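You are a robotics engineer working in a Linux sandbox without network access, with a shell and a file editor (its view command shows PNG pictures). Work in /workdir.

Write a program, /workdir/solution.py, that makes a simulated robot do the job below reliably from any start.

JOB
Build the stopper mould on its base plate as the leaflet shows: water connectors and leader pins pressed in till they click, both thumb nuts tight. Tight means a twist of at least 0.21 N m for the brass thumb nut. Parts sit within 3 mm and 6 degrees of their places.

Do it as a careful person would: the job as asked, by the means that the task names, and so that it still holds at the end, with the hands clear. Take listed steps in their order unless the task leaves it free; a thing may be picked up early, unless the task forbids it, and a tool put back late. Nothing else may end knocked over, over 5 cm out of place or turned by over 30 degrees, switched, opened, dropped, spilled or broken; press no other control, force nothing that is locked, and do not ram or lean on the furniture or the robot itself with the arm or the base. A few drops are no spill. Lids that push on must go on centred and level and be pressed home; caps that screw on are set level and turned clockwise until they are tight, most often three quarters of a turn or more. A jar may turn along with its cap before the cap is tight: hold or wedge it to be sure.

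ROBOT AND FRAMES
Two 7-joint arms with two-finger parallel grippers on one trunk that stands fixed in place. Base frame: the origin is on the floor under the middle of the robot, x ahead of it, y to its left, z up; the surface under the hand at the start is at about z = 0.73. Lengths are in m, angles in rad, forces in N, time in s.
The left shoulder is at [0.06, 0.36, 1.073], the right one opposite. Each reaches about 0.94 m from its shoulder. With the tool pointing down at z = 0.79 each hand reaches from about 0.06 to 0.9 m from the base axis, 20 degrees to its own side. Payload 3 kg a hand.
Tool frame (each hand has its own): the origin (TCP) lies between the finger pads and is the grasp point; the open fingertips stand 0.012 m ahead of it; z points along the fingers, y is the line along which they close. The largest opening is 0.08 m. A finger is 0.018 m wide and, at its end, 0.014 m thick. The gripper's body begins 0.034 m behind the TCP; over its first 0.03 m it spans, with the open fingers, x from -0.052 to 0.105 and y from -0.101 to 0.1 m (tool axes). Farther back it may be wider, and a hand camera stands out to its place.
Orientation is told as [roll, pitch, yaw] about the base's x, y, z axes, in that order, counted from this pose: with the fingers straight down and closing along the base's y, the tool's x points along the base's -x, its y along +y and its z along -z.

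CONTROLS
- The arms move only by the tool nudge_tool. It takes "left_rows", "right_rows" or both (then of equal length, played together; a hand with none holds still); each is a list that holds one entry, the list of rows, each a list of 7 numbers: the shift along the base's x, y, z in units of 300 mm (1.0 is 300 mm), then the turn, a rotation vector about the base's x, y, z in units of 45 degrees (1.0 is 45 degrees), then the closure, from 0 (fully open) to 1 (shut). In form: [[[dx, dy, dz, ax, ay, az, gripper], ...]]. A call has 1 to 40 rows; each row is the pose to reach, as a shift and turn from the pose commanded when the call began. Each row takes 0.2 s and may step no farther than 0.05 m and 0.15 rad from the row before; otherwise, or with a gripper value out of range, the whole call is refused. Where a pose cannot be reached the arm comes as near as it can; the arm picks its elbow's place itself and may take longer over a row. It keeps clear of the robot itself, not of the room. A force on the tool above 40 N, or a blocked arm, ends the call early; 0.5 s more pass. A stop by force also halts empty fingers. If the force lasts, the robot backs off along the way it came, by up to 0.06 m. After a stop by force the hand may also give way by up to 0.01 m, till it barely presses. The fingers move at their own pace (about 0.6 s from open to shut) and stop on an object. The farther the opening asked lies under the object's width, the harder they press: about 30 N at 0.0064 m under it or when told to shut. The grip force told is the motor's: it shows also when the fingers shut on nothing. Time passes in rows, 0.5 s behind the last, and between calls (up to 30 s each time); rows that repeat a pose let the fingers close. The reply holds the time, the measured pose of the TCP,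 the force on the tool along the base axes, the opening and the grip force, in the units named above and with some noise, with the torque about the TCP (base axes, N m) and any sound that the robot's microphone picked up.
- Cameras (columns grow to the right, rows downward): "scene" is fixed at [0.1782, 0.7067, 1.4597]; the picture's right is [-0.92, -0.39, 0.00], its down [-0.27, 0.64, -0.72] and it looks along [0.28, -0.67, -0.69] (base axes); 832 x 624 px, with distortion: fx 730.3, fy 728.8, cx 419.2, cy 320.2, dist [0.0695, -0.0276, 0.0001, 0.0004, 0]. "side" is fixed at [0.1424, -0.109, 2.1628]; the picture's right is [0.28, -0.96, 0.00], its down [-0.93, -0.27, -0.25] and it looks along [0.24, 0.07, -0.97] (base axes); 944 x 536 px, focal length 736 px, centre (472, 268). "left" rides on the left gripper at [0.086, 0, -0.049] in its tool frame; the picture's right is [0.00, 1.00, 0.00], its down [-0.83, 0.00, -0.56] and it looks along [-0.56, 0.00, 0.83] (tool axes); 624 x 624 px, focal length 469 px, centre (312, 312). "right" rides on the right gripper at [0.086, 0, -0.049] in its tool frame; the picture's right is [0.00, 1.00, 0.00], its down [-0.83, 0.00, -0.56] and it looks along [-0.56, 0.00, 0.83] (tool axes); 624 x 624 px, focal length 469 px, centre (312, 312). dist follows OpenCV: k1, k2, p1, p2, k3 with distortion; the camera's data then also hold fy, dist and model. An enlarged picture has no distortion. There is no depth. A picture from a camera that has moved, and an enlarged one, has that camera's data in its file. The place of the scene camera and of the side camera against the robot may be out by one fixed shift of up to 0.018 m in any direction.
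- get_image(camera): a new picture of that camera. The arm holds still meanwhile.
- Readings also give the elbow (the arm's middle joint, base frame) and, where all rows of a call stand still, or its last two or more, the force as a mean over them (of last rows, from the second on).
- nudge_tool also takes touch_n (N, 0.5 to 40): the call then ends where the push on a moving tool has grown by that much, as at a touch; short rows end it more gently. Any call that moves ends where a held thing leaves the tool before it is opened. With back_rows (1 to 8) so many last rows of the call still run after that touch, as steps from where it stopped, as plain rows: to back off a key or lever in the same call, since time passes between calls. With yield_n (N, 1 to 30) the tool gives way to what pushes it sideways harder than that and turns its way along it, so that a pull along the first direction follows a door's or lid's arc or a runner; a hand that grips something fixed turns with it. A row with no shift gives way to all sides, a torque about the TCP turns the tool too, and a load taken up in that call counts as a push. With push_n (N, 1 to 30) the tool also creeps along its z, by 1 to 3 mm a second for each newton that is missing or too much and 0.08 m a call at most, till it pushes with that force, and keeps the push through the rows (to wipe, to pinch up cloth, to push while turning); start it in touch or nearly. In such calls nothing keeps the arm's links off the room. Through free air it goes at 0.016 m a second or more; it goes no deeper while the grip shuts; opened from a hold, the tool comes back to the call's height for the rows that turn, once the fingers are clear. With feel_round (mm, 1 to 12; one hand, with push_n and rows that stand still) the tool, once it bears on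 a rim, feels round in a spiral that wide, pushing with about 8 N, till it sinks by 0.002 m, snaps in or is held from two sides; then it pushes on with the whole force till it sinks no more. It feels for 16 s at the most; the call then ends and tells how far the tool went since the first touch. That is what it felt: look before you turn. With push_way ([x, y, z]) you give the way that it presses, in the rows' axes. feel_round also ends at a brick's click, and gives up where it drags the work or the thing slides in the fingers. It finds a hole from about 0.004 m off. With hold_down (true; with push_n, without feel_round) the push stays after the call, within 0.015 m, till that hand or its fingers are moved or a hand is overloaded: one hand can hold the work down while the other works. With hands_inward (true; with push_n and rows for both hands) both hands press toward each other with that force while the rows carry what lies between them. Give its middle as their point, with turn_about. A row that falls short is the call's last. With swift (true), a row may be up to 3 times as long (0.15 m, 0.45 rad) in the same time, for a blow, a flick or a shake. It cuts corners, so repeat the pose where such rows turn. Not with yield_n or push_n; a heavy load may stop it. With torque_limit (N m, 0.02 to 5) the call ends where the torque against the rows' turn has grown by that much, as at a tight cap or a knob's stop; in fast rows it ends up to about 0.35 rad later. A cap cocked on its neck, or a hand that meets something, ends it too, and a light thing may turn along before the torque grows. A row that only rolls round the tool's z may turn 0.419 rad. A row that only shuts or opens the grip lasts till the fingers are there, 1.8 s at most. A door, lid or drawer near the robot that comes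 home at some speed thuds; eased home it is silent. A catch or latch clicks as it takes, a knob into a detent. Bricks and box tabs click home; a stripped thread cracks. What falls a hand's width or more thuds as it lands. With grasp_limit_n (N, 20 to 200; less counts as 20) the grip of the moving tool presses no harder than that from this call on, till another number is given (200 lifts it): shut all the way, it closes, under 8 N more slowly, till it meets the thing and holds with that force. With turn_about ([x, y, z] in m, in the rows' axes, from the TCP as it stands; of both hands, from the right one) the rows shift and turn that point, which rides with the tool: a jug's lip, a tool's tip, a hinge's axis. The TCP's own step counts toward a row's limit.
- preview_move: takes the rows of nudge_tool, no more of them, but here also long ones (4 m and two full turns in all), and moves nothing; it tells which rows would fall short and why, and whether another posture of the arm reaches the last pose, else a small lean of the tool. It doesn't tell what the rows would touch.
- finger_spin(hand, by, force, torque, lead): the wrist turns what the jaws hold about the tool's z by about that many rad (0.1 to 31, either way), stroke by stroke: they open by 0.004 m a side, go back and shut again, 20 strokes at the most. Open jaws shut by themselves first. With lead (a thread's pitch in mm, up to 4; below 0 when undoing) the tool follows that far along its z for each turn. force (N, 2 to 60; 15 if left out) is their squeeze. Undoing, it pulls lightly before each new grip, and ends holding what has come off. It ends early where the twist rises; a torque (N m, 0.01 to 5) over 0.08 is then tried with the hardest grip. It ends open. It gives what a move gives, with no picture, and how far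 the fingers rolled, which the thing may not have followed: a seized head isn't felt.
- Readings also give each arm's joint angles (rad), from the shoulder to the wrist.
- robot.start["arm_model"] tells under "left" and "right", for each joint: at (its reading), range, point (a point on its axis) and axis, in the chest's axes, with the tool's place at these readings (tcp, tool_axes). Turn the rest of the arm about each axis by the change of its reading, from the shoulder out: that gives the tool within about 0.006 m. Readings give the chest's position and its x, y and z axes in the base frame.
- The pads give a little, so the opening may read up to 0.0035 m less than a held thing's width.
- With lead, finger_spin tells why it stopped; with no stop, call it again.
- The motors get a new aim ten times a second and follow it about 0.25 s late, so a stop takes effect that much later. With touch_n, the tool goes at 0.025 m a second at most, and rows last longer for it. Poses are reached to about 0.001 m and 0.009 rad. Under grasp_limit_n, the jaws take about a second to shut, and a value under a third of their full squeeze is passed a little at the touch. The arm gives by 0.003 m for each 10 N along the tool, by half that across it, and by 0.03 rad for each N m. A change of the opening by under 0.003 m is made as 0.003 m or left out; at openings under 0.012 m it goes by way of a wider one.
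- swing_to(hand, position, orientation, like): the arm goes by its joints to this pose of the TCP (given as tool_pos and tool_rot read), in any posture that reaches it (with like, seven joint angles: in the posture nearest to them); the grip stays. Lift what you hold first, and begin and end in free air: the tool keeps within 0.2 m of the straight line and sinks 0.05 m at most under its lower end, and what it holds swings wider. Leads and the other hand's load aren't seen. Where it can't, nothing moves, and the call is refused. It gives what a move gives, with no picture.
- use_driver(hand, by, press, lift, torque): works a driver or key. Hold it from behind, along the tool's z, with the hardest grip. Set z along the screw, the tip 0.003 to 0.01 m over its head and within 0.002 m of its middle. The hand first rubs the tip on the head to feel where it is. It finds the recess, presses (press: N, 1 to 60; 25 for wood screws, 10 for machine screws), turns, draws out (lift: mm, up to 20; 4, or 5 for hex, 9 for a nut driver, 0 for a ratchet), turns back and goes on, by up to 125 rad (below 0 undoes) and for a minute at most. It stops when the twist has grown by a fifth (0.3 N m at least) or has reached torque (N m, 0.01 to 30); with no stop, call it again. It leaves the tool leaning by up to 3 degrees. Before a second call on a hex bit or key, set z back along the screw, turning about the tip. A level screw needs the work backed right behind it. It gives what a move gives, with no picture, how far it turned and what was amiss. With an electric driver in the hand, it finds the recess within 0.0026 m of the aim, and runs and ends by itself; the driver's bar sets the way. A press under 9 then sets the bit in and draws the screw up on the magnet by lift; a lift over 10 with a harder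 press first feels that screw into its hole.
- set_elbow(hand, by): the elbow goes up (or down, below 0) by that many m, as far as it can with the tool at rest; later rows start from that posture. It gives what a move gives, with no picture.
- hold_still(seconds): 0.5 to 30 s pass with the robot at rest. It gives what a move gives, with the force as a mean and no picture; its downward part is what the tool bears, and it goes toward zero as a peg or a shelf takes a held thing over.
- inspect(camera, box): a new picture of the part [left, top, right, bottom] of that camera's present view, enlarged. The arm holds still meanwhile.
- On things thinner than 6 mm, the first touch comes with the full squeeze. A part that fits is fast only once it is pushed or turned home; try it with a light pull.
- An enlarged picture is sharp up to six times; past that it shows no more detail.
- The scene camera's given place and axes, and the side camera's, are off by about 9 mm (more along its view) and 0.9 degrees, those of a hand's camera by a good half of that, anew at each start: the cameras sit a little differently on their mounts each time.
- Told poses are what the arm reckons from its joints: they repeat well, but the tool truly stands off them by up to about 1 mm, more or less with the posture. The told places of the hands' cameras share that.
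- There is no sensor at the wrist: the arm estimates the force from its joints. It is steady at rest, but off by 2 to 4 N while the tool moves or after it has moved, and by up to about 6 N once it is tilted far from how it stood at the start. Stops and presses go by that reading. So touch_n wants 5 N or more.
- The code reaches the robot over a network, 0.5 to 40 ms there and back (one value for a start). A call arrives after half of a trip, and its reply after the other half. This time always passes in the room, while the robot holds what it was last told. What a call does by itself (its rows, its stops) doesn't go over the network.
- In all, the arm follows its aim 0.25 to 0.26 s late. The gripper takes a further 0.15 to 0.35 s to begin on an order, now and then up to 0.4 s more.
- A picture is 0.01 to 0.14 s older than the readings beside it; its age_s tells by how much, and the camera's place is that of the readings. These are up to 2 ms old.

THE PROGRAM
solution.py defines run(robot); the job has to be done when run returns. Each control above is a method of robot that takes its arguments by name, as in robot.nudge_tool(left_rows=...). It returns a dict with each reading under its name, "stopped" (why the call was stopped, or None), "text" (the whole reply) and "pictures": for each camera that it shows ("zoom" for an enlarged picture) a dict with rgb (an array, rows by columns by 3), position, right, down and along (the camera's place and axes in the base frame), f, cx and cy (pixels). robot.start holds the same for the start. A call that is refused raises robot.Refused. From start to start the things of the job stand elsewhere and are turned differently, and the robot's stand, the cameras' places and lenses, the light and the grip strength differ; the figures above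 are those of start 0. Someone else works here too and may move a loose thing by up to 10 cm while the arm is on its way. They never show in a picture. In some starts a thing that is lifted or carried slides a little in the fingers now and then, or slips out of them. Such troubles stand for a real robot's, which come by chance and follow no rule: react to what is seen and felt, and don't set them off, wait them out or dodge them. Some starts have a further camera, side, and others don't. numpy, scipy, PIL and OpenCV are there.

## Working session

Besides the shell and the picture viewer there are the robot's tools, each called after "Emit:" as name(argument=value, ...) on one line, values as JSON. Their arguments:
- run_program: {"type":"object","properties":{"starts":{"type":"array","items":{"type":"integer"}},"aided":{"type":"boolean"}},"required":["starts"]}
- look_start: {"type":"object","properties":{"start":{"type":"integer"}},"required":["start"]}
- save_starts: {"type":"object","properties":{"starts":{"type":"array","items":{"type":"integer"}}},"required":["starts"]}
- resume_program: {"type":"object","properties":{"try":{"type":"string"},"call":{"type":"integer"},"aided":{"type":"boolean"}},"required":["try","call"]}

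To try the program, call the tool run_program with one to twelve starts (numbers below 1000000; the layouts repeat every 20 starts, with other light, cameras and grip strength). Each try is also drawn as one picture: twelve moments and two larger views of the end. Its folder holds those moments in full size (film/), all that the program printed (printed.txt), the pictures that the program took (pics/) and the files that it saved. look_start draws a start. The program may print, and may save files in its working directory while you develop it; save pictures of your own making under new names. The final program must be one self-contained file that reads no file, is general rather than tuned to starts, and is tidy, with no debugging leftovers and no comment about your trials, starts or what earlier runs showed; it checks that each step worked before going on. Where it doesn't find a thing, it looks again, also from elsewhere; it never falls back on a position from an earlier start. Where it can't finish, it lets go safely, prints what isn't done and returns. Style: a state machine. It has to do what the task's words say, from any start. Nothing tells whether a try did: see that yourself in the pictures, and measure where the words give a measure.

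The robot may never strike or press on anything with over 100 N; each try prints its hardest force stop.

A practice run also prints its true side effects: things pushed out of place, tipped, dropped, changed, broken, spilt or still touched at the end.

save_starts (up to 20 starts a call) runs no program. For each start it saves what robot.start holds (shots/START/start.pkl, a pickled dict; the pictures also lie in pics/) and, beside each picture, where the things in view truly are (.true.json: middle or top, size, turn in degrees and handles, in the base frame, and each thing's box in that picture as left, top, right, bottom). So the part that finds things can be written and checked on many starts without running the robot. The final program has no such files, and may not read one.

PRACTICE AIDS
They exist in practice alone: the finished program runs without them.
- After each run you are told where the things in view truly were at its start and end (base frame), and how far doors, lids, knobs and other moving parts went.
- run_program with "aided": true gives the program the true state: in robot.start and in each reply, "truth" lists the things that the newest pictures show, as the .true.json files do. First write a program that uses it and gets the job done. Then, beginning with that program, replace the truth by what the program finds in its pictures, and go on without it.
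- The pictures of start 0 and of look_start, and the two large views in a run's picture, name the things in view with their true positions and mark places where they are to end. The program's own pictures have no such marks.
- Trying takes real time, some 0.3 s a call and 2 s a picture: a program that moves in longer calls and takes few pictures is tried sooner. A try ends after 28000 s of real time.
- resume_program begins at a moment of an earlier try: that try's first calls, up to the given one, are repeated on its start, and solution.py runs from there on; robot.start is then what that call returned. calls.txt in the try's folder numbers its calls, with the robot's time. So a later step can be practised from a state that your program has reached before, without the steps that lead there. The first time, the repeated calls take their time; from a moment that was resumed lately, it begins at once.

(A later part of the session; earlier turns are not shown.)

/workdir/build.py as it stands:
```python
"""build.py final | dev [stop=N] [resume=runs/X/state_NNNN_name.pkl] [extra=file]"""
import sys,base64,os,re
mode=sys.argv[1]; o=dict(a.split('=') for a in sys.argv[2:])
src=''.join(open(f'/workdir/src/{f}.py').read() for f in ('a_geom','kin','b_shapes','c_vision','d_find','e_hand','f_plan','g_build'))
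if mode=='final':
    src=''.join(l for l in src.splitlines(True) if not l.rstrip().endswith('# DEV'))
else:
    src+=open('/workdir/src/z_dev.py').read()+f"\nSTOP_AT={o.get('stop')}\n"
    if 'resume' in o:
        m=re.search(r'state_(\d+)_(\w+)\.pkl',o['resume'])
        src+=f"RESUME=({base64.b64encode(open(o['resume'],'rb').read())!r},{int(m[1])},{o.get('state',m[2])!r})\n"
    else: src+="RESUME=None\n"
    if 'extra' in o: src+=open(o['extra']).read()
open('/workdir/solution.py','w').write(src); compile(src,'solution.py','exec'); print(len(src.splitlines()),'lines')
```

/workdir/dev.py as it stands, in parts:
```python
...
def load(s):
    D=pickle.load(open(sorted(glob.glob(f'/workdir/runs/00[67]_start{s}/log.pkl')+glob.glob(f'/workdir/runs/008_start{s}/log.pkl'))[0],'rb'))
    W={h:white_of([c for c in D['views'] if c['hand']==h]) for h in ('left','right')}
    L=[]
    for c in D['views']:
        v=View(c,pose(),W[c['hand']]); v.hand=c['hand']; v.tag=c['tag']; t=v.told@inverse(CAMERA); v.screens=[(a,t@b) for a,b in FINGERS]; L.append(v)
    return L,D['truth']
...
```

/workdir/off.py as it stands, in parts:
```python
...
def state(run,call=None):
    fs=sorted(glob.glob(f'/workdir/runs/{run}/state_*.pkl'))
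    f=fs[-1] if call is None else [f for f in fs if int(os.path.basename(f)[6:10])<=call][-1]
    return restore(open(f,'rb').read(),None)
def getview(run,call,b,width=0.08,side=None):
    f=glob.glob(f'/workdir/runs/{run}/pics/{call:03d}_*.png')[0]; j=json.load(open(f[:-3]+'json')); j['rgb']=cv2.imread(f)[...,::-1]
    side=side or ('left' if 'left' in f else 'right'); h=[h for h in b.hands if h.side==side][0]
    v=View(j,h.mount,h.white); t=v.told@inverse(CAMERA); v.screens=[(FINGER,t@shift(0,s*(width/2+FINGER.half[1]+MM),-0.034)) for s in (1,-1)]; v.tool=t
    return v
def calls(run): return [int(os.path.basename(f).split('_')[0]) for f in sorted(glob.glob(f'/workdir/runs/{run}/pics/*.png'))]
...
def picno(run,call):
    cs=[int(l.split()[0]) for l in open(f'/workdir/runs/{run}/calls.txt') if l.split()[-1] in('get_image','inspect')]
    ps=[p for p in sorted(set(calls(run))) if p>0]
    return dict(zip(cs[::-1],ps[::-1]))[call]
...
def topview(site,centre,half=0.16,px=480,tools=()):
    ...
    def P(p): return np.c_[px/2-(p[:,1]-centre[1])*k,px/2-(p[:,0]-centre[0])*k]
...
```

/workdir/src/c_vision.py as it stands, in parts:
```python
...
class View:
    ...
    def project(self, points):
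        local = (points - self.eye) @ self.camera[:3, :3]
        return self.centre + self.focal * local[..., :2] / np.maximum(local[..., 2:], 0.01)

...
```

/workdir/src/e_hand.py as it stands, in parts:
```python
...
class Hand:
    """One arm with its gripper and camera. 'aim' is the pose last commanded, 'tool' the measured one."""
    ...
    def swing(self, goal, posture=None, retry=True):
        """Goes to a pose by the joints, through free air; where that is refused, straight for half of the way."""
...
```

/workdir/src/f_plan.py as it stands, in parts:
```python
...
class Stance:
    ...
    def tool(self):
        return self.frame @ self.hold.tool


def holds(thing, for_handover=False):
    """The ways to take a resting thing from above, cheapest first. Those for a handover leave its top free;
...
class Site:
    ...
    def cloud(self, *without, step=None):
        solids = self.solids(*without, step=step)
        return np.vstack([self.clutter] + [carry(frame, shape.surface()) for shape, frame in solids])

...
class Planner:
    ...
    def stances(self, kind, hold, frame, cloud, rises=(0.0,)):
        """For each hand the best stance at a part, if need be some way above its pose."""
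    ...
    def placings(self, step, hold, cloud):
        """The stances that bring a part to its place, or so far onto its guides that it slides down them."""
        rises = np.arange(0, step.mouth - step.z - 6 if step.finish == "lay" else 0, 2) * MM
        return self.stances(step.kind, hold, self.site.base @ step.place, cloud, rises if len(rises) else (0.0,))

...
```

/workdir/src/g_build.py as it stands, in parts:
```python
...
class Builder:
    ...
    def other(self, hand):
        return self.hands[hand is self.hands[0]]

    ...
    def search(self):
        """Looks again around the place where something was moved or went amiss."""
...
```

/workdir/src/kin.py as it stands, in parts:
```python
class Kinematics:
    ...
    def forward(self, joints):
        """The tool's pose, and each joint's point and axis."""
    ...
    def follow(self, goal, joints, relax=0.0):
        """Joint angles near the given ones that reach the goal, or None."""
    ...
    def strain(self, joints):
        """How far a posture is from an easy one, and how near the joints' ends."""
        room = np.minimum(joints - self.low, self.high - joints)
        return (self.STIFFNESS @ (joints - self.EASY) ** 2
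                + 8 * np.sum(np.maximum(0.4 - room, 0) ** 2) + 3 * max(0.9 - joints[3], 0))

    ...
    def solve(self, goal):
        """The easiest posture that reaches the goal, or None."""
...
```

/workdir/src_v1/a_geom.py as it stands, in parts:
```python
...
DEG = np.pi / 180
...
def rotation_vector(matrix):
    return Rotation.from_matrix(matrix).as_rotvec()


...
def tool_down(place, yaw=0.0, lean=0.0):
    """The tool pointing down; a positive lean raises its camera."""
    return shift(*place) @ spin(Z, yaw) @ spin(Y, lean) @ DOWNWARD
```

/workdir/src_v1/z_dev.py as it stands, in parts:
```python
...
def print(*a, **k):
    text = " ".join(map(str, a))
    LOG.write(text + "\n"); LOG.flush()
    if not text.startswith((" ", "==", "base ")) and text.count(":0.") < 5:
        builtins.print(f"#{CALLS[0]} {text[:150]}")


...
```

```bash
cd /workdir; cat > lg.sh <<'EOF'
#!/bin/bash
# lg.sh run from to
awk -F'#' -v a=$2 -v b=$3 '{split($2,x," "); n=x[1]+0; if (n>0) cur=n; if (cur>=a && cur<=b) print}' /workdir/runs/$1/log.txt | grep -v "^base\|^  - \|press \[" | sed 's/nudge_tool //; s/{.touch_n.: /{/' | cut -c1-${4:-150}
EOF
chmod +x lg.sh; ./lg.sh 019_start2 321 345;  ./lg.sh 019_start2 375 540; echo; ./lg.sh 019_start14 311 475; echo; ./lg.sh 019_start18 278 470
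```

```text
    #321 t=549 right {} z=0.8457 F=[-0.3, -0.5, 0.8] w=0.019 g=0.0  
take: DROP ejector pin from 0.03 at [ 689.3 -165.6]
    #322 t=551 right {} z=0.8456 F=[-0.3, -0.5, 0.8] w=0.0 g=32.2  
    #323 t=552 right {} z=0.8456 F=[-0.3, -0.5, 0.9] w=0.008 g=0.0  
rb:0.91 rrp:0.88 rb:0.83 bcp:0.81 scp:0.79 pr:0.70 lr:0.69 ep:0.76 ep:0.68 tn:0.95 cc:0.85 tn:0.94 rs:0.95 rs:0.94 cc:0.86 cc:0.88 lp:0.73 lp:0.62 ep:
== #331 take 3 ejector pin right>right aside=False
    #334 take: score 0.83 edges 0.83 moved [0.64 0.85 0.  ] turn 0.0
    #336 t=572 right {8} z=0.816 F=[-1.6, -1.0, 2.1] w=0.016 g=0.1  
    #337 t=574 right {} z=0.8161 F=[-1.6, -0.9, 2.1] w=0.0071 g=42.8  
    #341 t=586 right {8} z=0.8551 F=[-1.3, -0.7, 1.3] w=0.0071 g=42.9  
    #342 held: near 0.51 far 0.52 [0.84 4.41] shift [ 0.06 -0.32 -0.02] turn 0.3
    #344 t=591 right {10} z=0.8349 F=[-1.1, -1.2, 2.5] w=0.0071 g=43.5  
    short -0.1
    #345 t=592 right {} z=0.8339 F=[-1.1, -1.3, 1.5] w=0.0162 g=0.2  
    #375 t=640 right {} z=0.8958 F=[-1.7, 0.2, 1.1] w=0.019 g=0.1  
take: DROP ejector pin from 0.08 at [ 689.8 -255.9]
    #376 t=641 right {} z=0.8959 F=[-1.6, 0.1, 1.1] w=0.0 g=32.2  
    #377 t=642 right {} z=0.8958 F=[-1.6, 0.2, 1.0] w=0.008 g=0.0  
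    #388 exam: ejector pin lead 1.00 score 0.38 at [ 688.64 -256.51  788.84] rise 1.00 moved [-1.17 -0.59 11.  ]
    #392 exam: ejector pin lead 0.67 score 0.25 at [ 870.63 -253.07  734.43] rise -0.04 moved [-8.75 -1.26  0.  ]
    #396 exam: ejector pin lead 0.54 score 0.22 at [ 832.83 -180.13  772.84] rise 1.00 moved [-3.57  4.79  0.  ]
    #400 exam: ejector pin lead 0.47 score 0.31 at [ 543.24 -494.16  734.43] rise -0.04 moved [-0.01  1.08  0.  ]
rb:0.91 rrp:0.88 rb:0.83 bcp:0.81 scp:0.79 pr:0.70 lr:0.69 tn:0.95 cc:0.85 tn:0.94 rs:0.95 rs:0.94 cc:0.86 cc:0.88 lp:0.73 lp:0.62
    #438 exam: ejector pin lead 0.47 score 0.50 at [ 608.31 -166.5   788.84] rise 1.00 moved [-0.8  -0.74  0.  ]
    #442 exam: ejector pin lead 0.42 score 0.52 at [ 608.32 -214.21  788.84] rise 1.00 moved [-0.57 -0.45  0.  ]
    #447 exam: ejector pin lead 0.41 score 0.27 at [428.38 544.53 772.84] rise 1.00 moved [ 1.41 -4.94  0.  ]
    #451 exam: ejector pin lead 0.39 score 0.48 at [596.72 339.85 790.84] rise 1.00 moved [ 2.15 -0.97  0.  ]
rb:0.91 rrp:0.88 rb:0.83 bcp:0.81 scp:0.79 pr:0.70 lr:0.69 tn:0.95 cc:0.85 tn:0.94 rs:0.95 rs:0.94 cc:0.86 cc:0.88 lp:0.73 lp:0.62
choose: no ejector pin is to be seen
    #464 exam: ejector pin lead 0.54 score 0.21 at [ 832.95 -180.9   772.84] rise 1.00 moved [-3.49  4.02  0.  ]
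    #468 exam: ejector pin lead 0.47 score 0.24 at [ 916.5  -253.87  734.43] rise -0.04 moved [1.18 2.18 0.  ]
    #472 exam: ejector pin lead 0.47 score 0.52 at [ 608.26 -214.51  788.84] rise 1.00 moved [-0.93 -0.52  0.  ]
    #476 exam: ejector pin lead 0.45 score 0.41 at [ 688.46 -166.6   788.84] rise 1.00 moved [-0.03  0.4   0.  ]
    #480 exam: ejector pin lead 0.45 score 0.28 at [ 710.76 -504.19  772.84] rise 1.00 moved [2.66 5.23 0.  ]
rb:0.91 rrp:0.88 rb:0.83 bcp:0.81 scp:0.79 pr:0.70 lr:0.69 tn:0.95 cc:0.85 tn:0.94 rs:0.95 rs:0.94 cc:0.86 cc:0.88 lp:0.73 lp:0.62
    #517 exam: ejector pin lead 0.50 score 0.57 at [593.55 302.98 790.84] rise 1.00 moved [-0.12 -1.29  0.  ]
    #521 exam: ejector pin lead 0.41 score 0.49 at [596.75 339.55 790.84] rise 1.00 moved [-0.91 -0.33  0.  ]
    #526 exam: ejector pin lead 0.40 score 0.54 at [ 608.33 -214.3   788.84] rise 1.00 moved [-0.74 -0.05  0.  ]
    #531 exam: ejector pin lead 0.35 score 0.46 at [510.24 433.44 822.84] rise 1.00 moved [1.68 0.59 0.  ]
    #535 exam: ejector pin lead 0.32 score 0.46 at [693.36 364.6  782.84] rise 1.00 moved [-0.09  0.02  0.  ]
rb:0.91 rrp:0.88 rb:0.83 bcp:0.81 scp:0.79 pr:0.70 lr:0.69 tn:0.95 cc:0.85 tn:0.94 rs:0.95 rs:0.94 cc:0.86 cc:0.88 lp:0.73 lp:0.62 ep:0.57
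== #535 take 5 ejector pin left>left aside=False
    #538 take: score 0.40 edges 0.41 moved [-0.65  2.94  0.  ] turn 0.0
take: the ejector pin is not where it was

    #311 t=555 right {} z=0.9961 F=[0.0, 1.3, 1.2] w=0.0193 g=0.1  {'heard': 'thud'}
take: DROP ejector pin from 0.18 at [ 667.3 -210.5]
    #312 t=556 right {} z=0.9961 F=[0.0, 1.1, 1.1] w=0.0 g=19.7  
    #313 t=557 right {} z=0.9961 F=[0.0, 1.4, 1.3] w=0.008 g=0.0  
    #324 exam: ejector pin lead 1.00 score 0.38 at [ 688.26 -255.93  789.05] rise 1.00 moved [-1.84  1.01 11.  ]
    #328 exam: ejector pin lead 0.53 score 0.49 at [ 608.86 -215.18  789.05] rise 1.00 moved [-0.51 -0.14  0.  ]
    #332 exam: ejector pin lead 0.48 score 0.39 at [551.98 -33.28 808.25] rise 0.97 moved [-0.94 -3.76  5.2 ]
    #336 exam: ejector pin lead 0.45 score 0.37 at [ 688.85 -167.51  789.05] rise 1.00 moved [ 0.41 -0.04  0.  ]
bcp:0.93 rrp:0.86 rb:0.81 scp:0.79 rb:0.72 pr:0.69 lr:0.67 rs:0.95 tn:0.95 tn:0.95 rs:0.91 cc:0.78 cc:0.77 lp:0.71 lp:0.62 cc:0.79
    #374 exam: ejector pin lead 0.60 score 0.14 at [ 488.48 -529.04  773.05] rise 1.00 moved [2.12 6.15 0.  ]
    #379 exam: ejector pin lead 0.40 score 0.55 at [630.66 339.46 791.05] rise 1.00 moved [-0.25 -0.17  0.  ]
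    #383 exam: ejector pin lead 0.39 score 0.44 at [430.92 377.69 783.05] rise 1.00 moved [-0.34 -1.4   0.  ]
    #387 exam: ejector pin lead 0.38 score 0.45 at [689.43 209.8  823.05] rise 1.00 moved [ 0.13 -0.05  0.  ]
bcp:0.93 rrp:0.86 rb:0.81 scp:0.79 rb:0.72 pr:0.69 lr:0.67 rs:0.95 tn:0.95 tn:0.95 rs:0.91 cc:0.78 cc:0.77 lp:0.71 lp:0.62 cc:0.79
choose: no ejector pin is to be seen
    #400 exam: ejector pin lead 0.49 score 0.49 at [ 608.95 -215.16  789.05] rise 1.00 moved [-0.28 -0.2   0.  ]
    #404 exam: ejector pin lead 0.44 score 0.10 at [516.12 -75.83 789.05] rise -1.00 moved [2.3  1.08 0.  ]
    #408 exam: ejector pin lead 0.44 score 0.37 at [ 688.63 -168.31  789.05] rise 1.00 moved [ 0.38 -0.79  0.  ]
    #412 exam: ejector pin lead 0.42 score 0.36 at [ 689.17 -257.45  789.05] rise 1.00 moved [ 1.   -0.84  0.  ]
    #416 exam: ejector pin lead 0.42 score 0.47 at [ 608.92 -166.89  789.05] rise 1.00 moved [-0.32  0.    0.  ]
bcp:0.93 rrp:0.86 rb:0.81 scp:0.79 rb:0.72 pr:0.69 lr:0.67 rs:0.95 tn:0.95 tn:0.95 rs:0.91 cc:0.78 cc:0.77 lp:0.71 lp:0.62 cc:0.79
    #453 exam: ejector pin lead 0.56 score 0.46 at [430.99 378.13 783.05] rise 1.00 moved [-0.06 -0.43  0.  ]
    #457 exam: ejector pin lead 0.49 score 0.58 at [650.79 436.55 791.05] rise 1.00 moved [0.18 0.68 0.  ]
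    #461 exam: ejector pin lead 0.44 score 0.46 at [500.78 449.82 783.05] rise 1.00 moved [0.39 0.96 0.  ]
    #466 exam: ejector pin lead 0.43 score 0.47 at [ 608.76 -215.09  789.05] rise 1.00 moved [-0.73  0.05  0.  ]
    #471 exam: ejector pin lead 0.41 score 0.52 at [808.08 118.04 766.52] rise -1.00 moved [ 1.96 -0.19 -6.53]
bcp:0.93 rrp:0.86 rb:0.81 scp:0.79 rb:0.72 pr:0.69 lr:0.67 rs:0.95 tn:0.95 tn:0.95 rs:0.91 cc:0.78 cc:0.77 lp:0.71 lp:0.62 cc:0.79 ep:0.58
== #471 take 5 ejector pin left>left aside=False
    #474 take: score 0.35 edges 0.36 moved [0.08 0.72 0.  ] turn 0.0
take: the ejector pin is not where it was

    #278 t=491 left {} z=0.9959 F=[0.4, 0.7, -2.9] w=0.0191 g=0.1  {'heard': 'thud'}
take: DROP ejector pin from 0.18 at [673.8   4.7]
    #279 t=492 left {} z=0.9958 F=[0.4, 0.7, -2.9] w=0.0 g=22.2  
    #280 t=493 left {} z=0.9959 F=[0.5, 0.7, -2.9] w=0.008 g=0.0  
    #292 exam: ejector pin lead 1.00 score 0.42 at [688.77 -15.75 789.1 ] rise 1.00 moved [-1.53  1.02 11.  ]
    #296 exam: ejector pin lead 0.60 score 0.28 at [504.56 104.96 789.1 ] rise 1.00 moved [-9.48  7.94  0.  ]
    #301 exam: ejector pin lead 0.54 score 0.38 at [495.43 125.66 789.1 ] rise 1.00 moved [-18.2  -17.33   0.  ]
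    #306 exam: ejector pin lead 0.54 score 0.46 at [559.15 110.7  803.1 ] rise 1.00 moved [ 0.32 14.37  0.  ]
rb:0.96 rb:0.93 bcp:0.91 rrp:0.85 scp:0.76 pr:0.74 lr:0.70 ep:0.79 ep:0.74 tn:0.95 rs:0.95 tn:0.96 rs:0.95 cc:0.89 cc:0.93 cc:0.89 lp:0.80 lp:0.74
== #306 take 3 ejector pin right>right aside=False
    #309 take: score 0.88 edges 0.88 moved [-0.19  0.84  0.  ] turn 0.0
    #311 t=554 right {8} z=0.8161 F=[0.2, -0.6, 0.9] w=0.0159 g=0.1  
    #312 t=556 right {} z=0.816 F=[0.1, -0.6, 0.9] w=0.0073 g=28.8  
    #316 t=567 right {8} z=0.8544 F=[1.8, -0.4, 0.0] w=0.0073 g=29.2  
    #317 held: near 0.62 far 0.62 [0.63 4.33] shift [ 0.48  0.32 -0.1 ] turn 0.4
    #319 t=571 right {10} z=0.8346 F=[-1.4, -2.1, 2.5] w=0.0073 g=29.0  
    short 0.0
    #320 t=572 right {} z=0.8337 F=[-0.8, -1.4, -0.6] w=0.0163 g=0.0  
    #322 check: score 0.83 shift [-0.08 -0.07 -0.38] tilt 0.3 base [-0.05 -0.02 -0.39]
== #322 take 4 ejector pin left>left aside=False
    #327 take: score 0.81 edges 0.81 moved [0.36 0.41 0.  ] turn 0.0
    #329 t=589 left {8} z=0.8167 F=[-0.9, 2.6, -1.9] w=0.0159 g=0.0  
    #330 t=591 left {} z=0.8167 F=[-1.0, 2.6, -1.8] w=0.0072 g=29.2  
    #334 t=603 left {8} z=0.8557 F=[-1.8, 1.8, -0.8] w=0.0072 g=29.0  
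    #335 held: near 0.78 far 0.82 [1.04 4.28] shift [0.13 0.87 0.04] turn 0.2
    #337 t=607 left {10} z=0.8359 F=[-2.0, 1.5, 4.2] w=0.0072 g=29.3  
    short 0.5
    #338 t=609 left {} z=0.8359 F=[-1.3, 1.1, 0.9] w=0.0161 g=0.1  
    #340 check: score 0.86 shift [-0.15 -0.14  0.31] tilt 0.3 base [-0.38  0.17 -0.05]
choose: no ejector pin is to be seen
    #352 exam: ejector pin lead 0.57 score 0.55 at [810.36 229.98 734.68] rise -0.04 moved [3.06 4.77 0.  ]
    #356 exam: ejector pin lead 0.55 score 0.49 at [809.77 252.09 734.68] rise -0.04 moved [1.45 3.11 0.  ]
    #361 exam: ejector pin lead 0.50 score 0.37 at [675.78 -41.35 750.68] rise -0.04 moved [ 2.54 -8.34  0.  ]
    #365 exam: ejector pin lead 0.47 score 0.41 at [688.13 -60.12 789.1 ] rise 1.00 moved [ 3.17 -1.75  0.  ]
rb:0.96 rb:0.93 bcp:0.91 rrp:0.85 scp:0.76 pr:0.74 lr:0.70 tn:0.95 rs:0.95 tn:0.96 rs:0.95 cc:0.89 cc:0.93 cc:0.89 lp:0.80 lp:0.74
    #398 exam: ejector pin lead 0.61 score 0.57 at [517.03 368.52 791.1 ] rise 1.00 moved [ 0.17 -0.    0.  ]
    #402 exam: ejector pin lead 0.54 score 0.52 at [515.01 332.16 791.1 ] rise 1.00 moved [0.35 0.03 0.  ]
    #406 exam: ejector pin lead 0.51 score 0.42 at [513.9  390.58 791.1 ] rise 1.00 moved [-1.83  0.04  0.  ]
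    #410 exam: ejector pin lead 0.46 score 0.61 at [523.46 467.3  791.1 ] rise 1.00 moved [-0.16  0.51  0.  ]
rb:0.96 rb:0.93 bcp:0.91 rrp:0.85 scp:0.76 pr:0.74 lr:0.70 tn:0.95 rs:0.95 tn:0.96 rs:0.95 cc:0.89 cc:0.93 cc:0.89 lp:0.80 lp:0.74 ep:0.61
== #410 take 5 ejector pin left>left aside=False
    #413 take: score 0.40 edges 0.40 moved [-1.36  2.5   0.  ] turn 0.0
take: the ejector pin is not where it was
    #425 exam: ejector pin lead 1.00 score 0.65 at [523.26 467.47 791.1 ] rise 1.00 moved [-0.2   0.18  0.  ]
    #429 exam: ejector pin lead 0.49 score 0.46 at [517.67 444.09 791.1 ] rise 1.00 moved [-0.58 -0.43  0.  ]
    #433 exam: ejector pin lead 0.47 score 0.44 at [513.45 393.47 791.1 ] rise 1.00 moved [-1.37 -0.77  0.  ]
    #437 exam: ejector pin lead 0.47 score 0.64 at [517.14 367.42 791.1 ] rise 1.00 moved [ 0.54 -1.28  0.  ]
    #441 exam: ejector pin lead 0.47 score 0.38 at [549.85 220.13 750.24] rise -0.33 moved [ -0.58  -2.13 -14.45]
rb:0.96 rb:0.93 bcp:0.91 rrp:0.85 scp:0.76 pr:0.74 lr:0.70 tn:0.95 rs:0.95 tn:0.96 rs:0.95 cc:0.89 cc:0.93 cc:0.89 lp:0.80 lp:0.74 ep:0.65
== #441 take 5 ejector pin left>left aside=False
    #444 take: score 0.41 edges 0.44 moved [0.29 0.28 0.  ] turn 0.0
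    #446 t=772 left {8} z=0.8292 F=[-1.4, 0.8, -2.2] w=0.0161 g=0.0  
    #447 t=773 left {} z=0.8292 F=[-1.4, 0.9, -2.4] w=0.0 g=22.1  
take: the left hand does not hold the ejector pin as it should
    #448 t=774 left {} z=0.8292 F=[-1.4, 0.9, -2.3] w=0.008 g=0.0  
    #460 exam: ejector pin lead 1.00 score 0.56 at [523.35 468.21 791.1 ] rise 1.00 moved [-0.2   0.46  0.  ]
    #464 exam: ejector pin lead 0.48 score 0.46 at [517.73 443.81 791.1 ] rise 1.00 moved [-0.31 -0.94  0.  ]
    #468 exam: ejector pin lead 0.48 score 0.60 at [524.42 218.99 750.68] rise -0.04 moved [ 1.07 -0.03  0.  ]
```

```bash
cd /workdir && cat > t.py <<'EOF'
exec(open('off.py').read())
ims=[]
for run,c0,c1,p in (('019_start2',378,386,(0.633,-0.25,0.736)),('019_start14',313,321,(0.629,-0.195,0.749)),('019_start18',280,290,(0.664,0.056,0.736))):
    b=state(run,c0+1); cs=[int(l.split()[0]) for l in open(f'/workdir/runs/{run}/calls.txt') if l.split()[-1]=='get_image' and c0<int(l.split()[0])<=c1]
    row=[]
    for c in cs[:3]:
        v=getview(run,picno(run,c),b); x,y=np.clip(v.project(np.array(p)).astype(int),110,514)
        row.append(cv2.resize(np.clip(v.image[y-110:y+110,x-110:x+110,::-1],0,255).astype(np.uint8),(440,440),interpolation=cv2.INTER_CUBIC))
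    print(run,cs); ims.append(np.hstack(row+[0*row[0]]*(3-len(row))))
cv2.imwrite('v/m1.png',np.vstack(ims))
EOF
python3 t.py
```

```text
019_start2 [380, 382, 384]
019_start14 [316, 318, 320]
019_start18 [284, 286, 288]
```

View /workdir/v/m1.png

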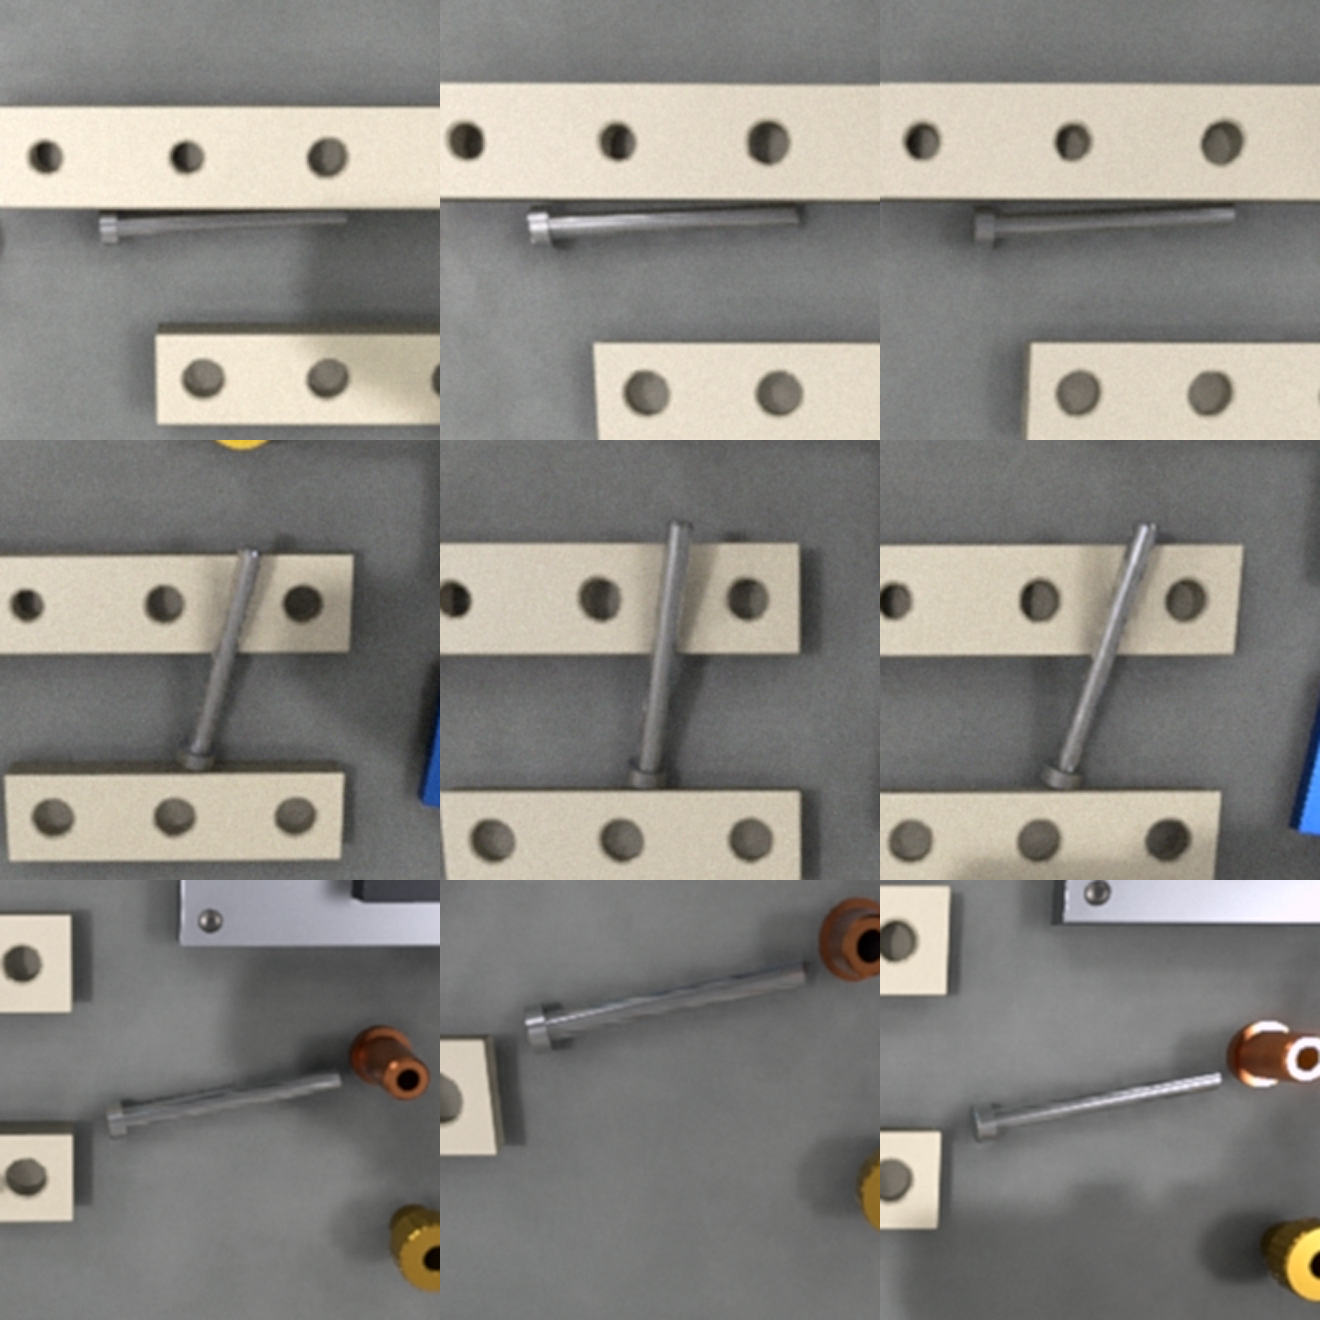

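```bash
cd /workdir && ./lg.sh 019_start16 350 366; grep -v "^ \|^==\|^base\|:0\." runs/019_start16/log.txt | head -5 | cut -c1-200; cat > t.py <<'EOF'
exec(open('off.py').read())
b=state('019_start16',353); st=b.taking; h=st.hand
print(h.side,st.tool.round(2), st.posture,st.cost,b.placing.cost,b.placing.posture)
print(h.arm.forward(st.posture)[1].round(2)); print(b.hands[0].arm.forward(b.hands[0].joints)[1].round(2))
t=b.thing; cloud=b.site.cloud(t)
for hold in holds(t)[:12]:
    T=b.planner.stances(t.kind,hold,t.frame,cloud); P=b.planner.placings(b.step,hold,cloud)
    print(round(hold.cost,1),round(hold.width,3),{k.side:round(v.cost,1) for k,v in T.items()},{k.side:round(v.cost,1) for k,v in P.items()})
cv2.imwrite('v/m1.png',np.hstack([topview(b.site,np.array([0.4,0.1]),0.6,600,[(st.tool,0.05)]),cv2.resize(cv2.imread('runs/019_start16/film/11_845s.png'),(800,600))]))
EOF
python3 t.py; ls shots/16/pics
```

```text
bcp:0.92 rb:0.91 rb:0.88 scp:0.84 pr:0.80 lr:0.76 tn:0.95 tn:0.95 cc:0.93 cc:0.92 cc:0.92 lp:0.81 lp:0.88
== #361 take 9 riser block right>right aside=False
take: the right arm could not swing (it found no way there; nothing moved)
take: DROP red connector from 0.08 at [560.  -54.7]
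take: the right arm could not swing (it found no way there; nothing moved)
take: the right arm could not swing (it found no way there; nothing moved)
take: the right arm could not swing (it found no way there; nothing moved)
take: the right arm could not swing (it found no way there; nothing moved)
right [[ 1.    0.03  0.    0.26]
 [ 0.03 -1.    0.    0.4 ]
 [ 0.    0.   -1.    0.78]
 [ 0.    0.    0.    1.  ]] [ 1.27  1.23  0.1   0.86 -0.11  1.06 -1.82] 1.3381795624368986 4.127626882356096 [ 0.86  0.58  0.1   1.96 -0.1   0.6  -0.54]
[[ 0.06 -0.36  1.07]
 [ 0.06 -0.36  1.07]
 [ 0.15 -0.08  1.18]
 [ 0.15 -0.05  1.1 ]
 [ 0.24  0.32  0.99]
 [ 0.24  0.32  0.99]
 [ 0.26  0.4   0.88]]
[[0.06 0.36 1.07]
 [0.06 0.36 1.07]
 [0.11 0.33 1.38]
 [0.16 0.27 1.37]
 [0.35 0.08 1.09]
 [0.35 0.08 1.09]
 [0.41 0.01 0.98]]
0.0 0.056 {'right': np.float64(1.3)} {'left': np.float64(4.2), 'right': np.float64(4.1)}
0.0 0.04 {'right': np.float64(1.3)} {'left': np.float64(4.4), 'right': np.float64(4.3)}
1.0 0.056 {'right': np.float64(1.1)} {'left': np.float64(4.2), 'right': np.float64(4.1)}
1.0 0.056 {'right': np.float64(1.4)} {'left': np.float64(4.2), 'right': np.float64(4.1)}
1.0 0.04 {'right': np.float64(1.8)} {'left': np.float64(4.3), 'right': np.float64(4.3)}
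1.0 0.04 {'right': np.float64(0.9)} {'left': np.float64(4.5), 'right': np.float64(4.3)}
1.2 0.056 {'right': np.float64(1.1)} {'left': np.float64(3.9), 'right': np.float64(3.9)}
1.2 0.056 {'right': np.float64(1.6)} {'left': np.float64(4.7), 'right': np.float64(4.9)}
1.2 0.04 {'right': np.float64(1.8)} {'left': np.float64(3.9), 'right': np.float64(4.1)}
1.2 0.04 {'right': np.float64(0.8)} {'left': np.float64(4.2), 'right': np.float64(4.1)}
2.2 0.056 {'right': np.float64(1.1)} {'left': np.float64(3.5), 'right': np.float64(3.5)}
2.2 0.056 {'right': np.float64(1.6)} {'left': np.float64(4.9), 'right': np.float64(5.0)}
000_left.json
000_left.png
000_left.true.json
000_right.json
000_right.png
000_right.true.json
000_scene.json
000_scene.png
000_scene.true.json
000_side.json
000_side.png
000_side.true.json
```

View /workdir/v/m1.png

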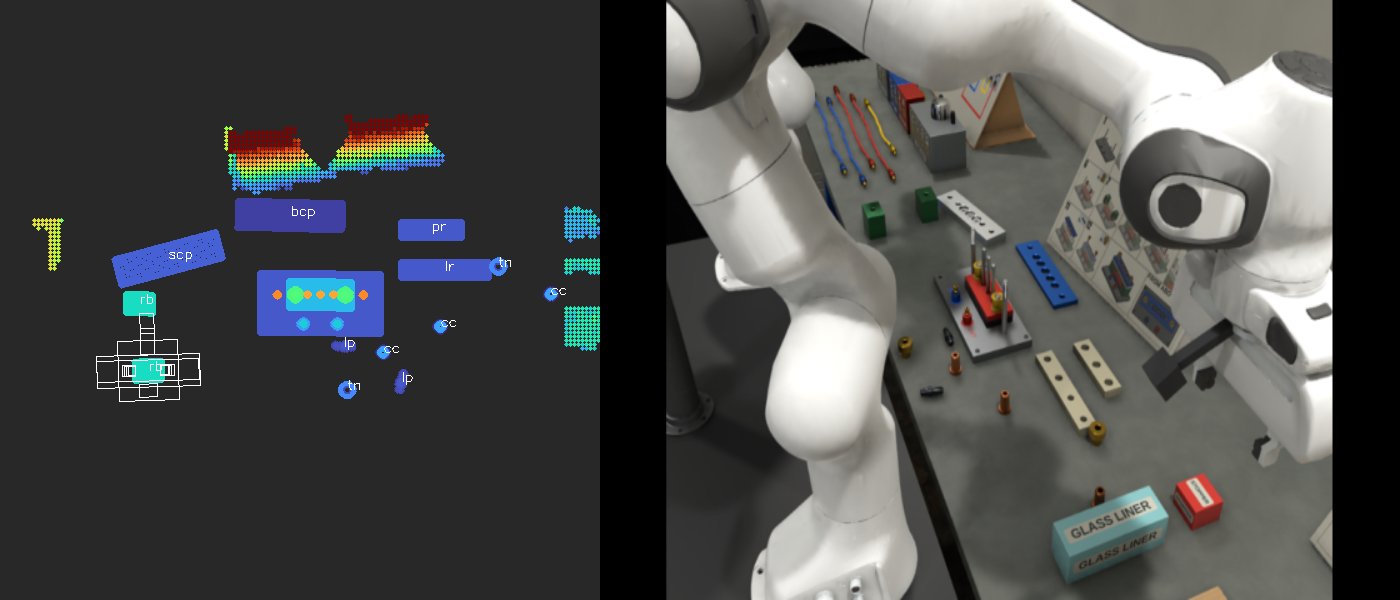

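```bash
cd /workdir && cat > ex5.py <<'EOF'


def run(robot):
    hands = [Hand(robot, s) for s in ("left", "right")]
    for h in hands:
        h.swing(h.home)
    out = []
    for h, ys in ((hands[0], (0.15, 0.28, 0.4, 0.55)), (hands[1], (0.1, 0.2, 0.3, 0.4, 0.5))):
        for x, y, z, yaw in itertools.product((0.2, 0.25, 0.3, 0.38), ys, (0.75, 0.95), (0, 90, 180)):
            goal = tool_down((x, y, z), yaw * DEG * (h.sign if yaw == 90 else 1))
            row = [*((goal[:3, 3] - h.aim[:3, 3]) / 0.3), *(rotation_vector(goal[:3, :3] @ h.aim[:3, :3].T) / (np.pi / 4)), 0.0]
            try:
                r = robot.preview_move(**{f"{h.side}_rows": [[[float(v) for v in row]]]})
                out.append((h.side, x, y, z, yaw, {k: v for k, v in r.items() if k not in ("pictures", "truth")}))
            except robot.Refused as e:
                out.append((h.side, x, y, z, yaw, {"text": "REFUSED " + str(e)}))
    pickle.dump(out, open("prev.pkl", "wb"))
EOF
python3 build.py dev extra=ex5.py
```

```text
2141 lines
```

Emit:
run_program(starts=[16], aided=true)

```text
start 16: the program ran to its end; ended at 7 s after 218 calls; force stops 0; side effects: none; picture: runs/020_start16/film.png
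truly, at the start (base frame, m): black ejector plate middle [0.242, 0.183, 0.737], turned -77.0 degrees; red retainer plate middle [0.378, 0.294, 0.735], turned -95.0 degrees; silver core plate middle [0.482, 0.363, 0.739], turned -75.0 degrees; blue clamp plate middle [0.569, 0.12, 0.735], turned -91.0 degrees; ejector pin middle [0.54, -0.117, 0.779], turned -90.0 degrees; copper core middle [0.412, -0.402, 0.747], turned -1.0 degrees; ejector pin middle [0.54, -0.162, 0.779], turned -90.0 degrees; copper core middle [0.347, -0.18, 0.747], turned 173.0 degrees; ejector pin middle [0.54, -0.207, 0.779], turned -90.0 degrees; copper core middle [0.295, -0.066, 0.747], turned -166.0 degrees; yellow return spring middle [0.365, -0.257, 0.742], turned -101.0 degrees; green riser block middle [0.258, 0.403, 0.755], turned 1.0 degrees; yellow return spring middle [0.497, 0.043, 0.742], turned 151.0 degrees; green riser block middle [0.392, 0.421, 0.755], turned -1.0 degrees; black leader pin middle [0.308, 0.013, 0.738], turned 88.0 degrees; brass thumb nut middle [0.22, 0.006, 0.744], turned -32.0 degrees
truly, at the end (base frame, m): black ejector plate middle [0.242, 0.183, 0.737], turned -77.0 degrees; red retainer plate middle [0.378, 0.294, 0.735], turned -95.0 degrees; silver core plate middle [0.482, 0.363, 0.739], turned -75.0 degrees; blue clamp plate middle [0.569, 0.12, 0.735], turned -91.0 degrees; ejector pin middle [0.54, -0.117, 0.779], turned -90.0 degrees; copper core middle [0.412, -0.402, 0.747], turned -1.0 degrees; ejector pin middle [0.54, -0.162, 0.779], turned -90.0 degrees; copper core middle [0.347, -0.18, 0.747], turned 173.0 degrees; ejector pin middle [0.54, -0.207, 0.779], turned -90.0 degrees; copper core middle [0.295, -0.066, 0.747],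 turned -166.0 degrees; yellow return spring middle [0.365, -0.257, 0.742], turned -101.0 degrees; green riser block middle [0.258, 0.403, 0.755], turned 1.0 degrees; yellow return spring middle [0.497, 0.043, 0.742], turned 151.0 degrees; green riser block middle [0.392, 0.421, 0.755], turned -1.0 degrees; black leader pin middle [0.308, 0.013, 0.738], turned 88.0 degrees; brass thumb nut middle [0.22, 0.006, 0.744], turned -32.0 degrees
```

```bash
cd /workdir && cat > t.py <<'EOF'
exec(open('off.py').read())
import collections,re
D=pickle.load(open('runs/020_start16/prev.pkl','rb'))
print(D[0][5].keys())
C=collections.Counter(re.sub(r'-?[\d.]+','N',d[5]['text']) for d in D)
for k,v in C.most_common(12): print(v,k[:420].replace('\n',' | '))
EOF
python3 t.py
```

```text
dict_keys(['stopped', 'text', 'left hand would fall short'])
110 every row is in reach
20 right hand would fall short: row N (row N: the arm would meet the other arm; short by N m and N rad; no clear posture reaches the last pose from here)
17 left hand would fall short: row N (row N: joint N, N at its end (N is at the shoulder); short by N m and N rad; another posture of the arm reaches the last pose)
13 left hand would fall short: row N (row N: joint N, N at its end (N is at the shoulder); short by N m and N rad; no clear posture reaches the last pose from here; it does with the tool turned by [N, N, N] rad about the base axes)
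11 right hand would fall short: row N (row N: the arm is stretched; short by N m and N rad; no clear posture reaches the last pose from here)
7 right hand would fall short: row N (row N: the arm would meet the robot's body; short by N m and N rad; no clear posture reaches the last pose from here; it does with the tool turned by [N, N, N] rad about the base axes)
6 right hand would fall short: row N (row N: the arm would meet the other arm; short by N m and N rad; no clear posture reaches the last pose from here; it does with the tool turned by [N, N, N] rad about the base axes)
6 right hand would fall short: row N (row N: the arm would meet the other arm; short by N m and N rad; another posture of the arm reaches the last pose)
5 left hand would fall short: row N (row N: the arm would meet the robot's body; short by N m and N rad; no clear posture reaches the last pose from here; it does with the tool turned by [N, N, N] rad about the base axes)
4 left hand would fall short: row N (row N: joint N at its end (N is at the shoulder); short by N m and N rad; another posture of the arm reaches the last pose)
3 left hand would fall short: row N (row N: joint N at its end (N is at the shoulder); short by N m and N rad; no clear posture reaches the last pose from here; it does with the tool turned by [N, N, N] rad about the base axes)
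3 right hand would fall short: row N (row N: the arm would meet the robot's body; short by N m and N rad; no clear posture reaches the last pose from here)
```

```bash
cd /workdir && cat > t.py <<'EOF'
exec(open('off.py').read())
import collections,re
D=pickle.load(open('runs/020_start16/prev.pkl','rb')); b=state('019_start16',353); H={h.side:h for h in b.hands}
def code(t):
    if t.startswith('every') or 'another posture' in t: return '+'
    return 'O' if 'other arm' in t else 'B' if "body" in t else 'S' if 'stretched' in t else 'J'
T=collections.defaultdict(list)
for side,x,y,z,yaw,r in D:
    h=H[side]; goal=tool_down((x, y, z), yaw * DEG * (h.sign if yaw == 90 else 1)); q=h.arm.solve(goal)
    if q is None: m='  -  '
    else:
        P=h.arm.forward(q)[1]; o=b.other(h).arm.points[0]
        m=f'{h.arm.strain(q):.1f}' + (f'/{min(np.linalg.norm((P[3]+(P[4]-P[3])*t-o)[:2]) for t in np.linspace(0,1,9)):.2f}'[:1]+f'{np.linalg.norm((P[4]-o)[:2])*100:.0f}' if side=='right' else f'/{q[3]:.1f}')
    T[side,y,x].append(code(r['text'])+m.ljust(8))
for k in sorted(T): print(k,*T[k])
EOF
python3 t.py
```

```text
('left', 0.15, 0.2) +  -      J  -      +  -      +  -      +  -      +  -     
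('left', 0.15, 0.25) +  -      +  -      +  -      +  -      +  -      +  -     
('left', 0.15, 0.3) +4.2/2.8  +1.2/2.8  +0.9/2.8  +5.6/2.8  +6.8/2.8  +5.4/2.8 
('left', 0.15, 0.38) +0.4/2.7  +1.3/2.7  +0.4/2.7  +0.3/2.7  +1.6/2.7  +0.4/2.7 
('left', 0.28, 0.2) J  -      J  -      +  -      J  -      J  -      B  -     
('left', 0.28, 0.25) +  -      +  -      +  -      J  -      J  -      J  -     
('left', 0.28, 0.3) +  -      +  -      +  -      +  -      +  -      +  -     
('left', 0.28, 0.38) +0.7/2.8  +0.9/2.8  +0.8/2.8  +5.3/2.8  +  -      +5.7/2.8 
('left', 0.4, 0.2) J  -      J  -      J  -      B  -      J  -      J  -     
('left', 0.4, 0.25) J  -      J  -      +  -      B  -      J  -      J  -     
('left', 0.4, 0.3) +  -      +  -      +  -      +  -      +  -      +  -     
('left', 0.4, 0.38) +0.8/2.8  +0.9/2.8  +  -      +5.2/2.8  +5.4/2.8  +  -     
('left', 0.55, 0.2) +  -      +  -      +  -      B  -      B  -      J  -     
('left', 0.55, 0.25) +  -      +  -      +  -      +  -      +  -      +  -     
('left', 0.55, 0.3) +3.5/2.8  +3.5/2.8  +5.7/2.8  +5.3/2.8  +5.4/2.8  +  -     
('left', 0.55, 0.38) +0.5/2.7  +0.6/2.7  +1.8/2.7  +0.4/2.8  +0.6/2.8  +1.7/2.8 
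('right', 0.1, 0.2) +0.6/37   B0.6/37   +0.4/37   +0.5/36   +0.9/36   +0.3/36  
('right', 0.1, 0.25) +0.5/38   +0.6/39   +0.4/39   +0.4/38   +1.2/38   +0.3/38  
('right', 0.1, 0.3) +0.5/40   +0.8/41   +0.3/40   +0.3/39   +1.6/40   +0.2/39  
('right', 0.1, 0.38) +0.4/43   +1.4/44   +0.3/44   +0.3/43   +1.9/44   +0.2/43  
('right', 0.2, 0.2) +0.6/28   B0.6/28   +0.4/28   +0.5/27   B0.6/28   +0.3/28  
('right', 0.2, 0.25) +0.5/30   +0.6/30   +0.3/30   +0.4/29   +0.8/30   +0.3/30  
('right', 0.2, 0.3) +0.5/32   +0.7/33   +0.3/33   +0.4/32   +1.0/32   +0.2/32  
('right', 0.2, 0.38) +0.4/37   +1.2/38   +0.3/37   +0.3/37   +1.4/37   +0.2/37  
('right', 0.3, 0.2) B0.6/19   O0.6/20   B0.4/20   O0.5/19   O0.6/20   O0.3/19  
('right', 0.3, 0.25) B0.6/22   O0.7/23   +0.4/23   +0.5/22   +0.7/23   +0.3/22  
('right', 0.3, 0.3) +0.5/26   +0.8/26   +0.4/26   +0.4/26   +0.8/26   +0.3/26  
('right', 0.3, 0.38) +0.5/32   +1.2/32   +0.4/32   +0.4/32   +1.3/32   +0.3/32  
('right', 0.4, 0.2) B0.7/14   O0.8/14   B0.5/14   O0.7/14   O0.7/14   O0.5/14  
('right', 0.4, 0.25) B0.8/18   O1.0/18   +0.6/18   O0.7/18   O0.8/18   O0.5/18  
('right', 0.4, 0.3) +1.8/22   +2.2/22   +1.6/22   +1.2/22   +1.6/22   +1.1/22  
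('right', 0.4, 0.38) S  -      J  -      S  -      S  -      J  -      S  -     
('right', 0.5, 0.2) B  -      O  -      O  -      O  -      O  -      O  -     
('right', 0.5, 0.25) O  -      O  -      S  -      O  -      O  -      O  -     
('right', 0.5, 0.3) S  -      O  -      S  -      S  -      O  -      S  -     
('right', 0.5, 0.38) S  -      O  -      S  -      S  -      J  -      S  -     
```

```bash
cd /workdir && cat > t.py <<'EOF'
exec(open('off.py').read())
import collections,re
D=pickle.load(open('runs/020_start16/prev.pkl','rb')); b=state('019_start16',353); h=b.hands[0]
print(collections.Counter(re.search(r'joint [\d, ]+',d[5]['text'])[0] for d in D if d[0]=='left' and 'joint' in d[5]['text']))
for z in (0.75,0.85,0.95):
  q=h.arm.solve(tool_down((0.45,0.4,z)))
  for x in (0.42,0.39,0.36,0.33,0.3,0.27,0.25,0.23):
    q2=h.arm.follow(tool_down((x,0.4,z)),q); print(z,x,q2,h.arm.solve(tool_down((x,0.4,z))))
    if q2 is None: break
    q=q2
EOF
python3 t.py
```

```text
Counter({'joint 2, 4 ': 27, 'joint 2, 7 ': 5, 'joint 4 ': 4, 'joint 7 ': 3})
0.75 0.42 [-0.06  0.36 -0.01  2.77  0.18  0.01 -0.24] [-0.07  0.36 -0.01  2.77  0.15  0.01 -0.23]
0.75 0.39 [-0.1   0.33  0.03  2.86  0.18 -0.05 -0.26] [-0.    0.35  0.05  2.81  0.69 -0.02 -0.64]
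0.75 0.36 [-0.15  0.32  0.06  2.94  0.18 -0.11 -0.27] None
0.75 0.33 [-0.39  0.35  0.45  2.94  0.89 -0.2  -0.85] None
0.75 0.3 [-0.81  0.52  0.85  2.95  1.17 -0.42 -1.17] None
0.75 0.27 None None
0.85 0.42 [-0.02 -0.04 -0.09  2.85 -0.01  0.34 -0.1 ] [ 1.63  0.43 -1.54  2.78  0.93  0.55 -0.76]
0.85 0.39 [-0.04 -0.11 -0.1   2.94 -0.03  0.32 -0.1 ] [ 1.74  0.97 -1.55  2.81  1.37  1.   -1.01]
0.85 0.36 [ 0.93 -0.49 -1.36  2.95 -1.05  0.56  0.57] None
0.85 0.33 None None
0.95 0.42 [-0.05 -0.37 -0.07  2.81 -0.04  0.7  -0.08] [-0.06 -0.37 -0.06  2.81 -0.03  0.7  -0.09]
0.95 0.39 [-0.06 -0.47 -0.07  2.9  -0.05  0.72 -0.09] [ 1.79  1.4  -1.87  2.78  1.23  1.52 -1.  ]
0.95 0.36 [ 0.57 -0.79 -0.84  2.94 -0.72  0.94  0.38] [ 1.81  1.62 -1.88  2.85  1.29  1.71 -1.06]
0.95 0.33 [ 0.88 -1.47 -1.18  2.95 -1.17  1.54  0.71] None
0.95 0.3 None None
```

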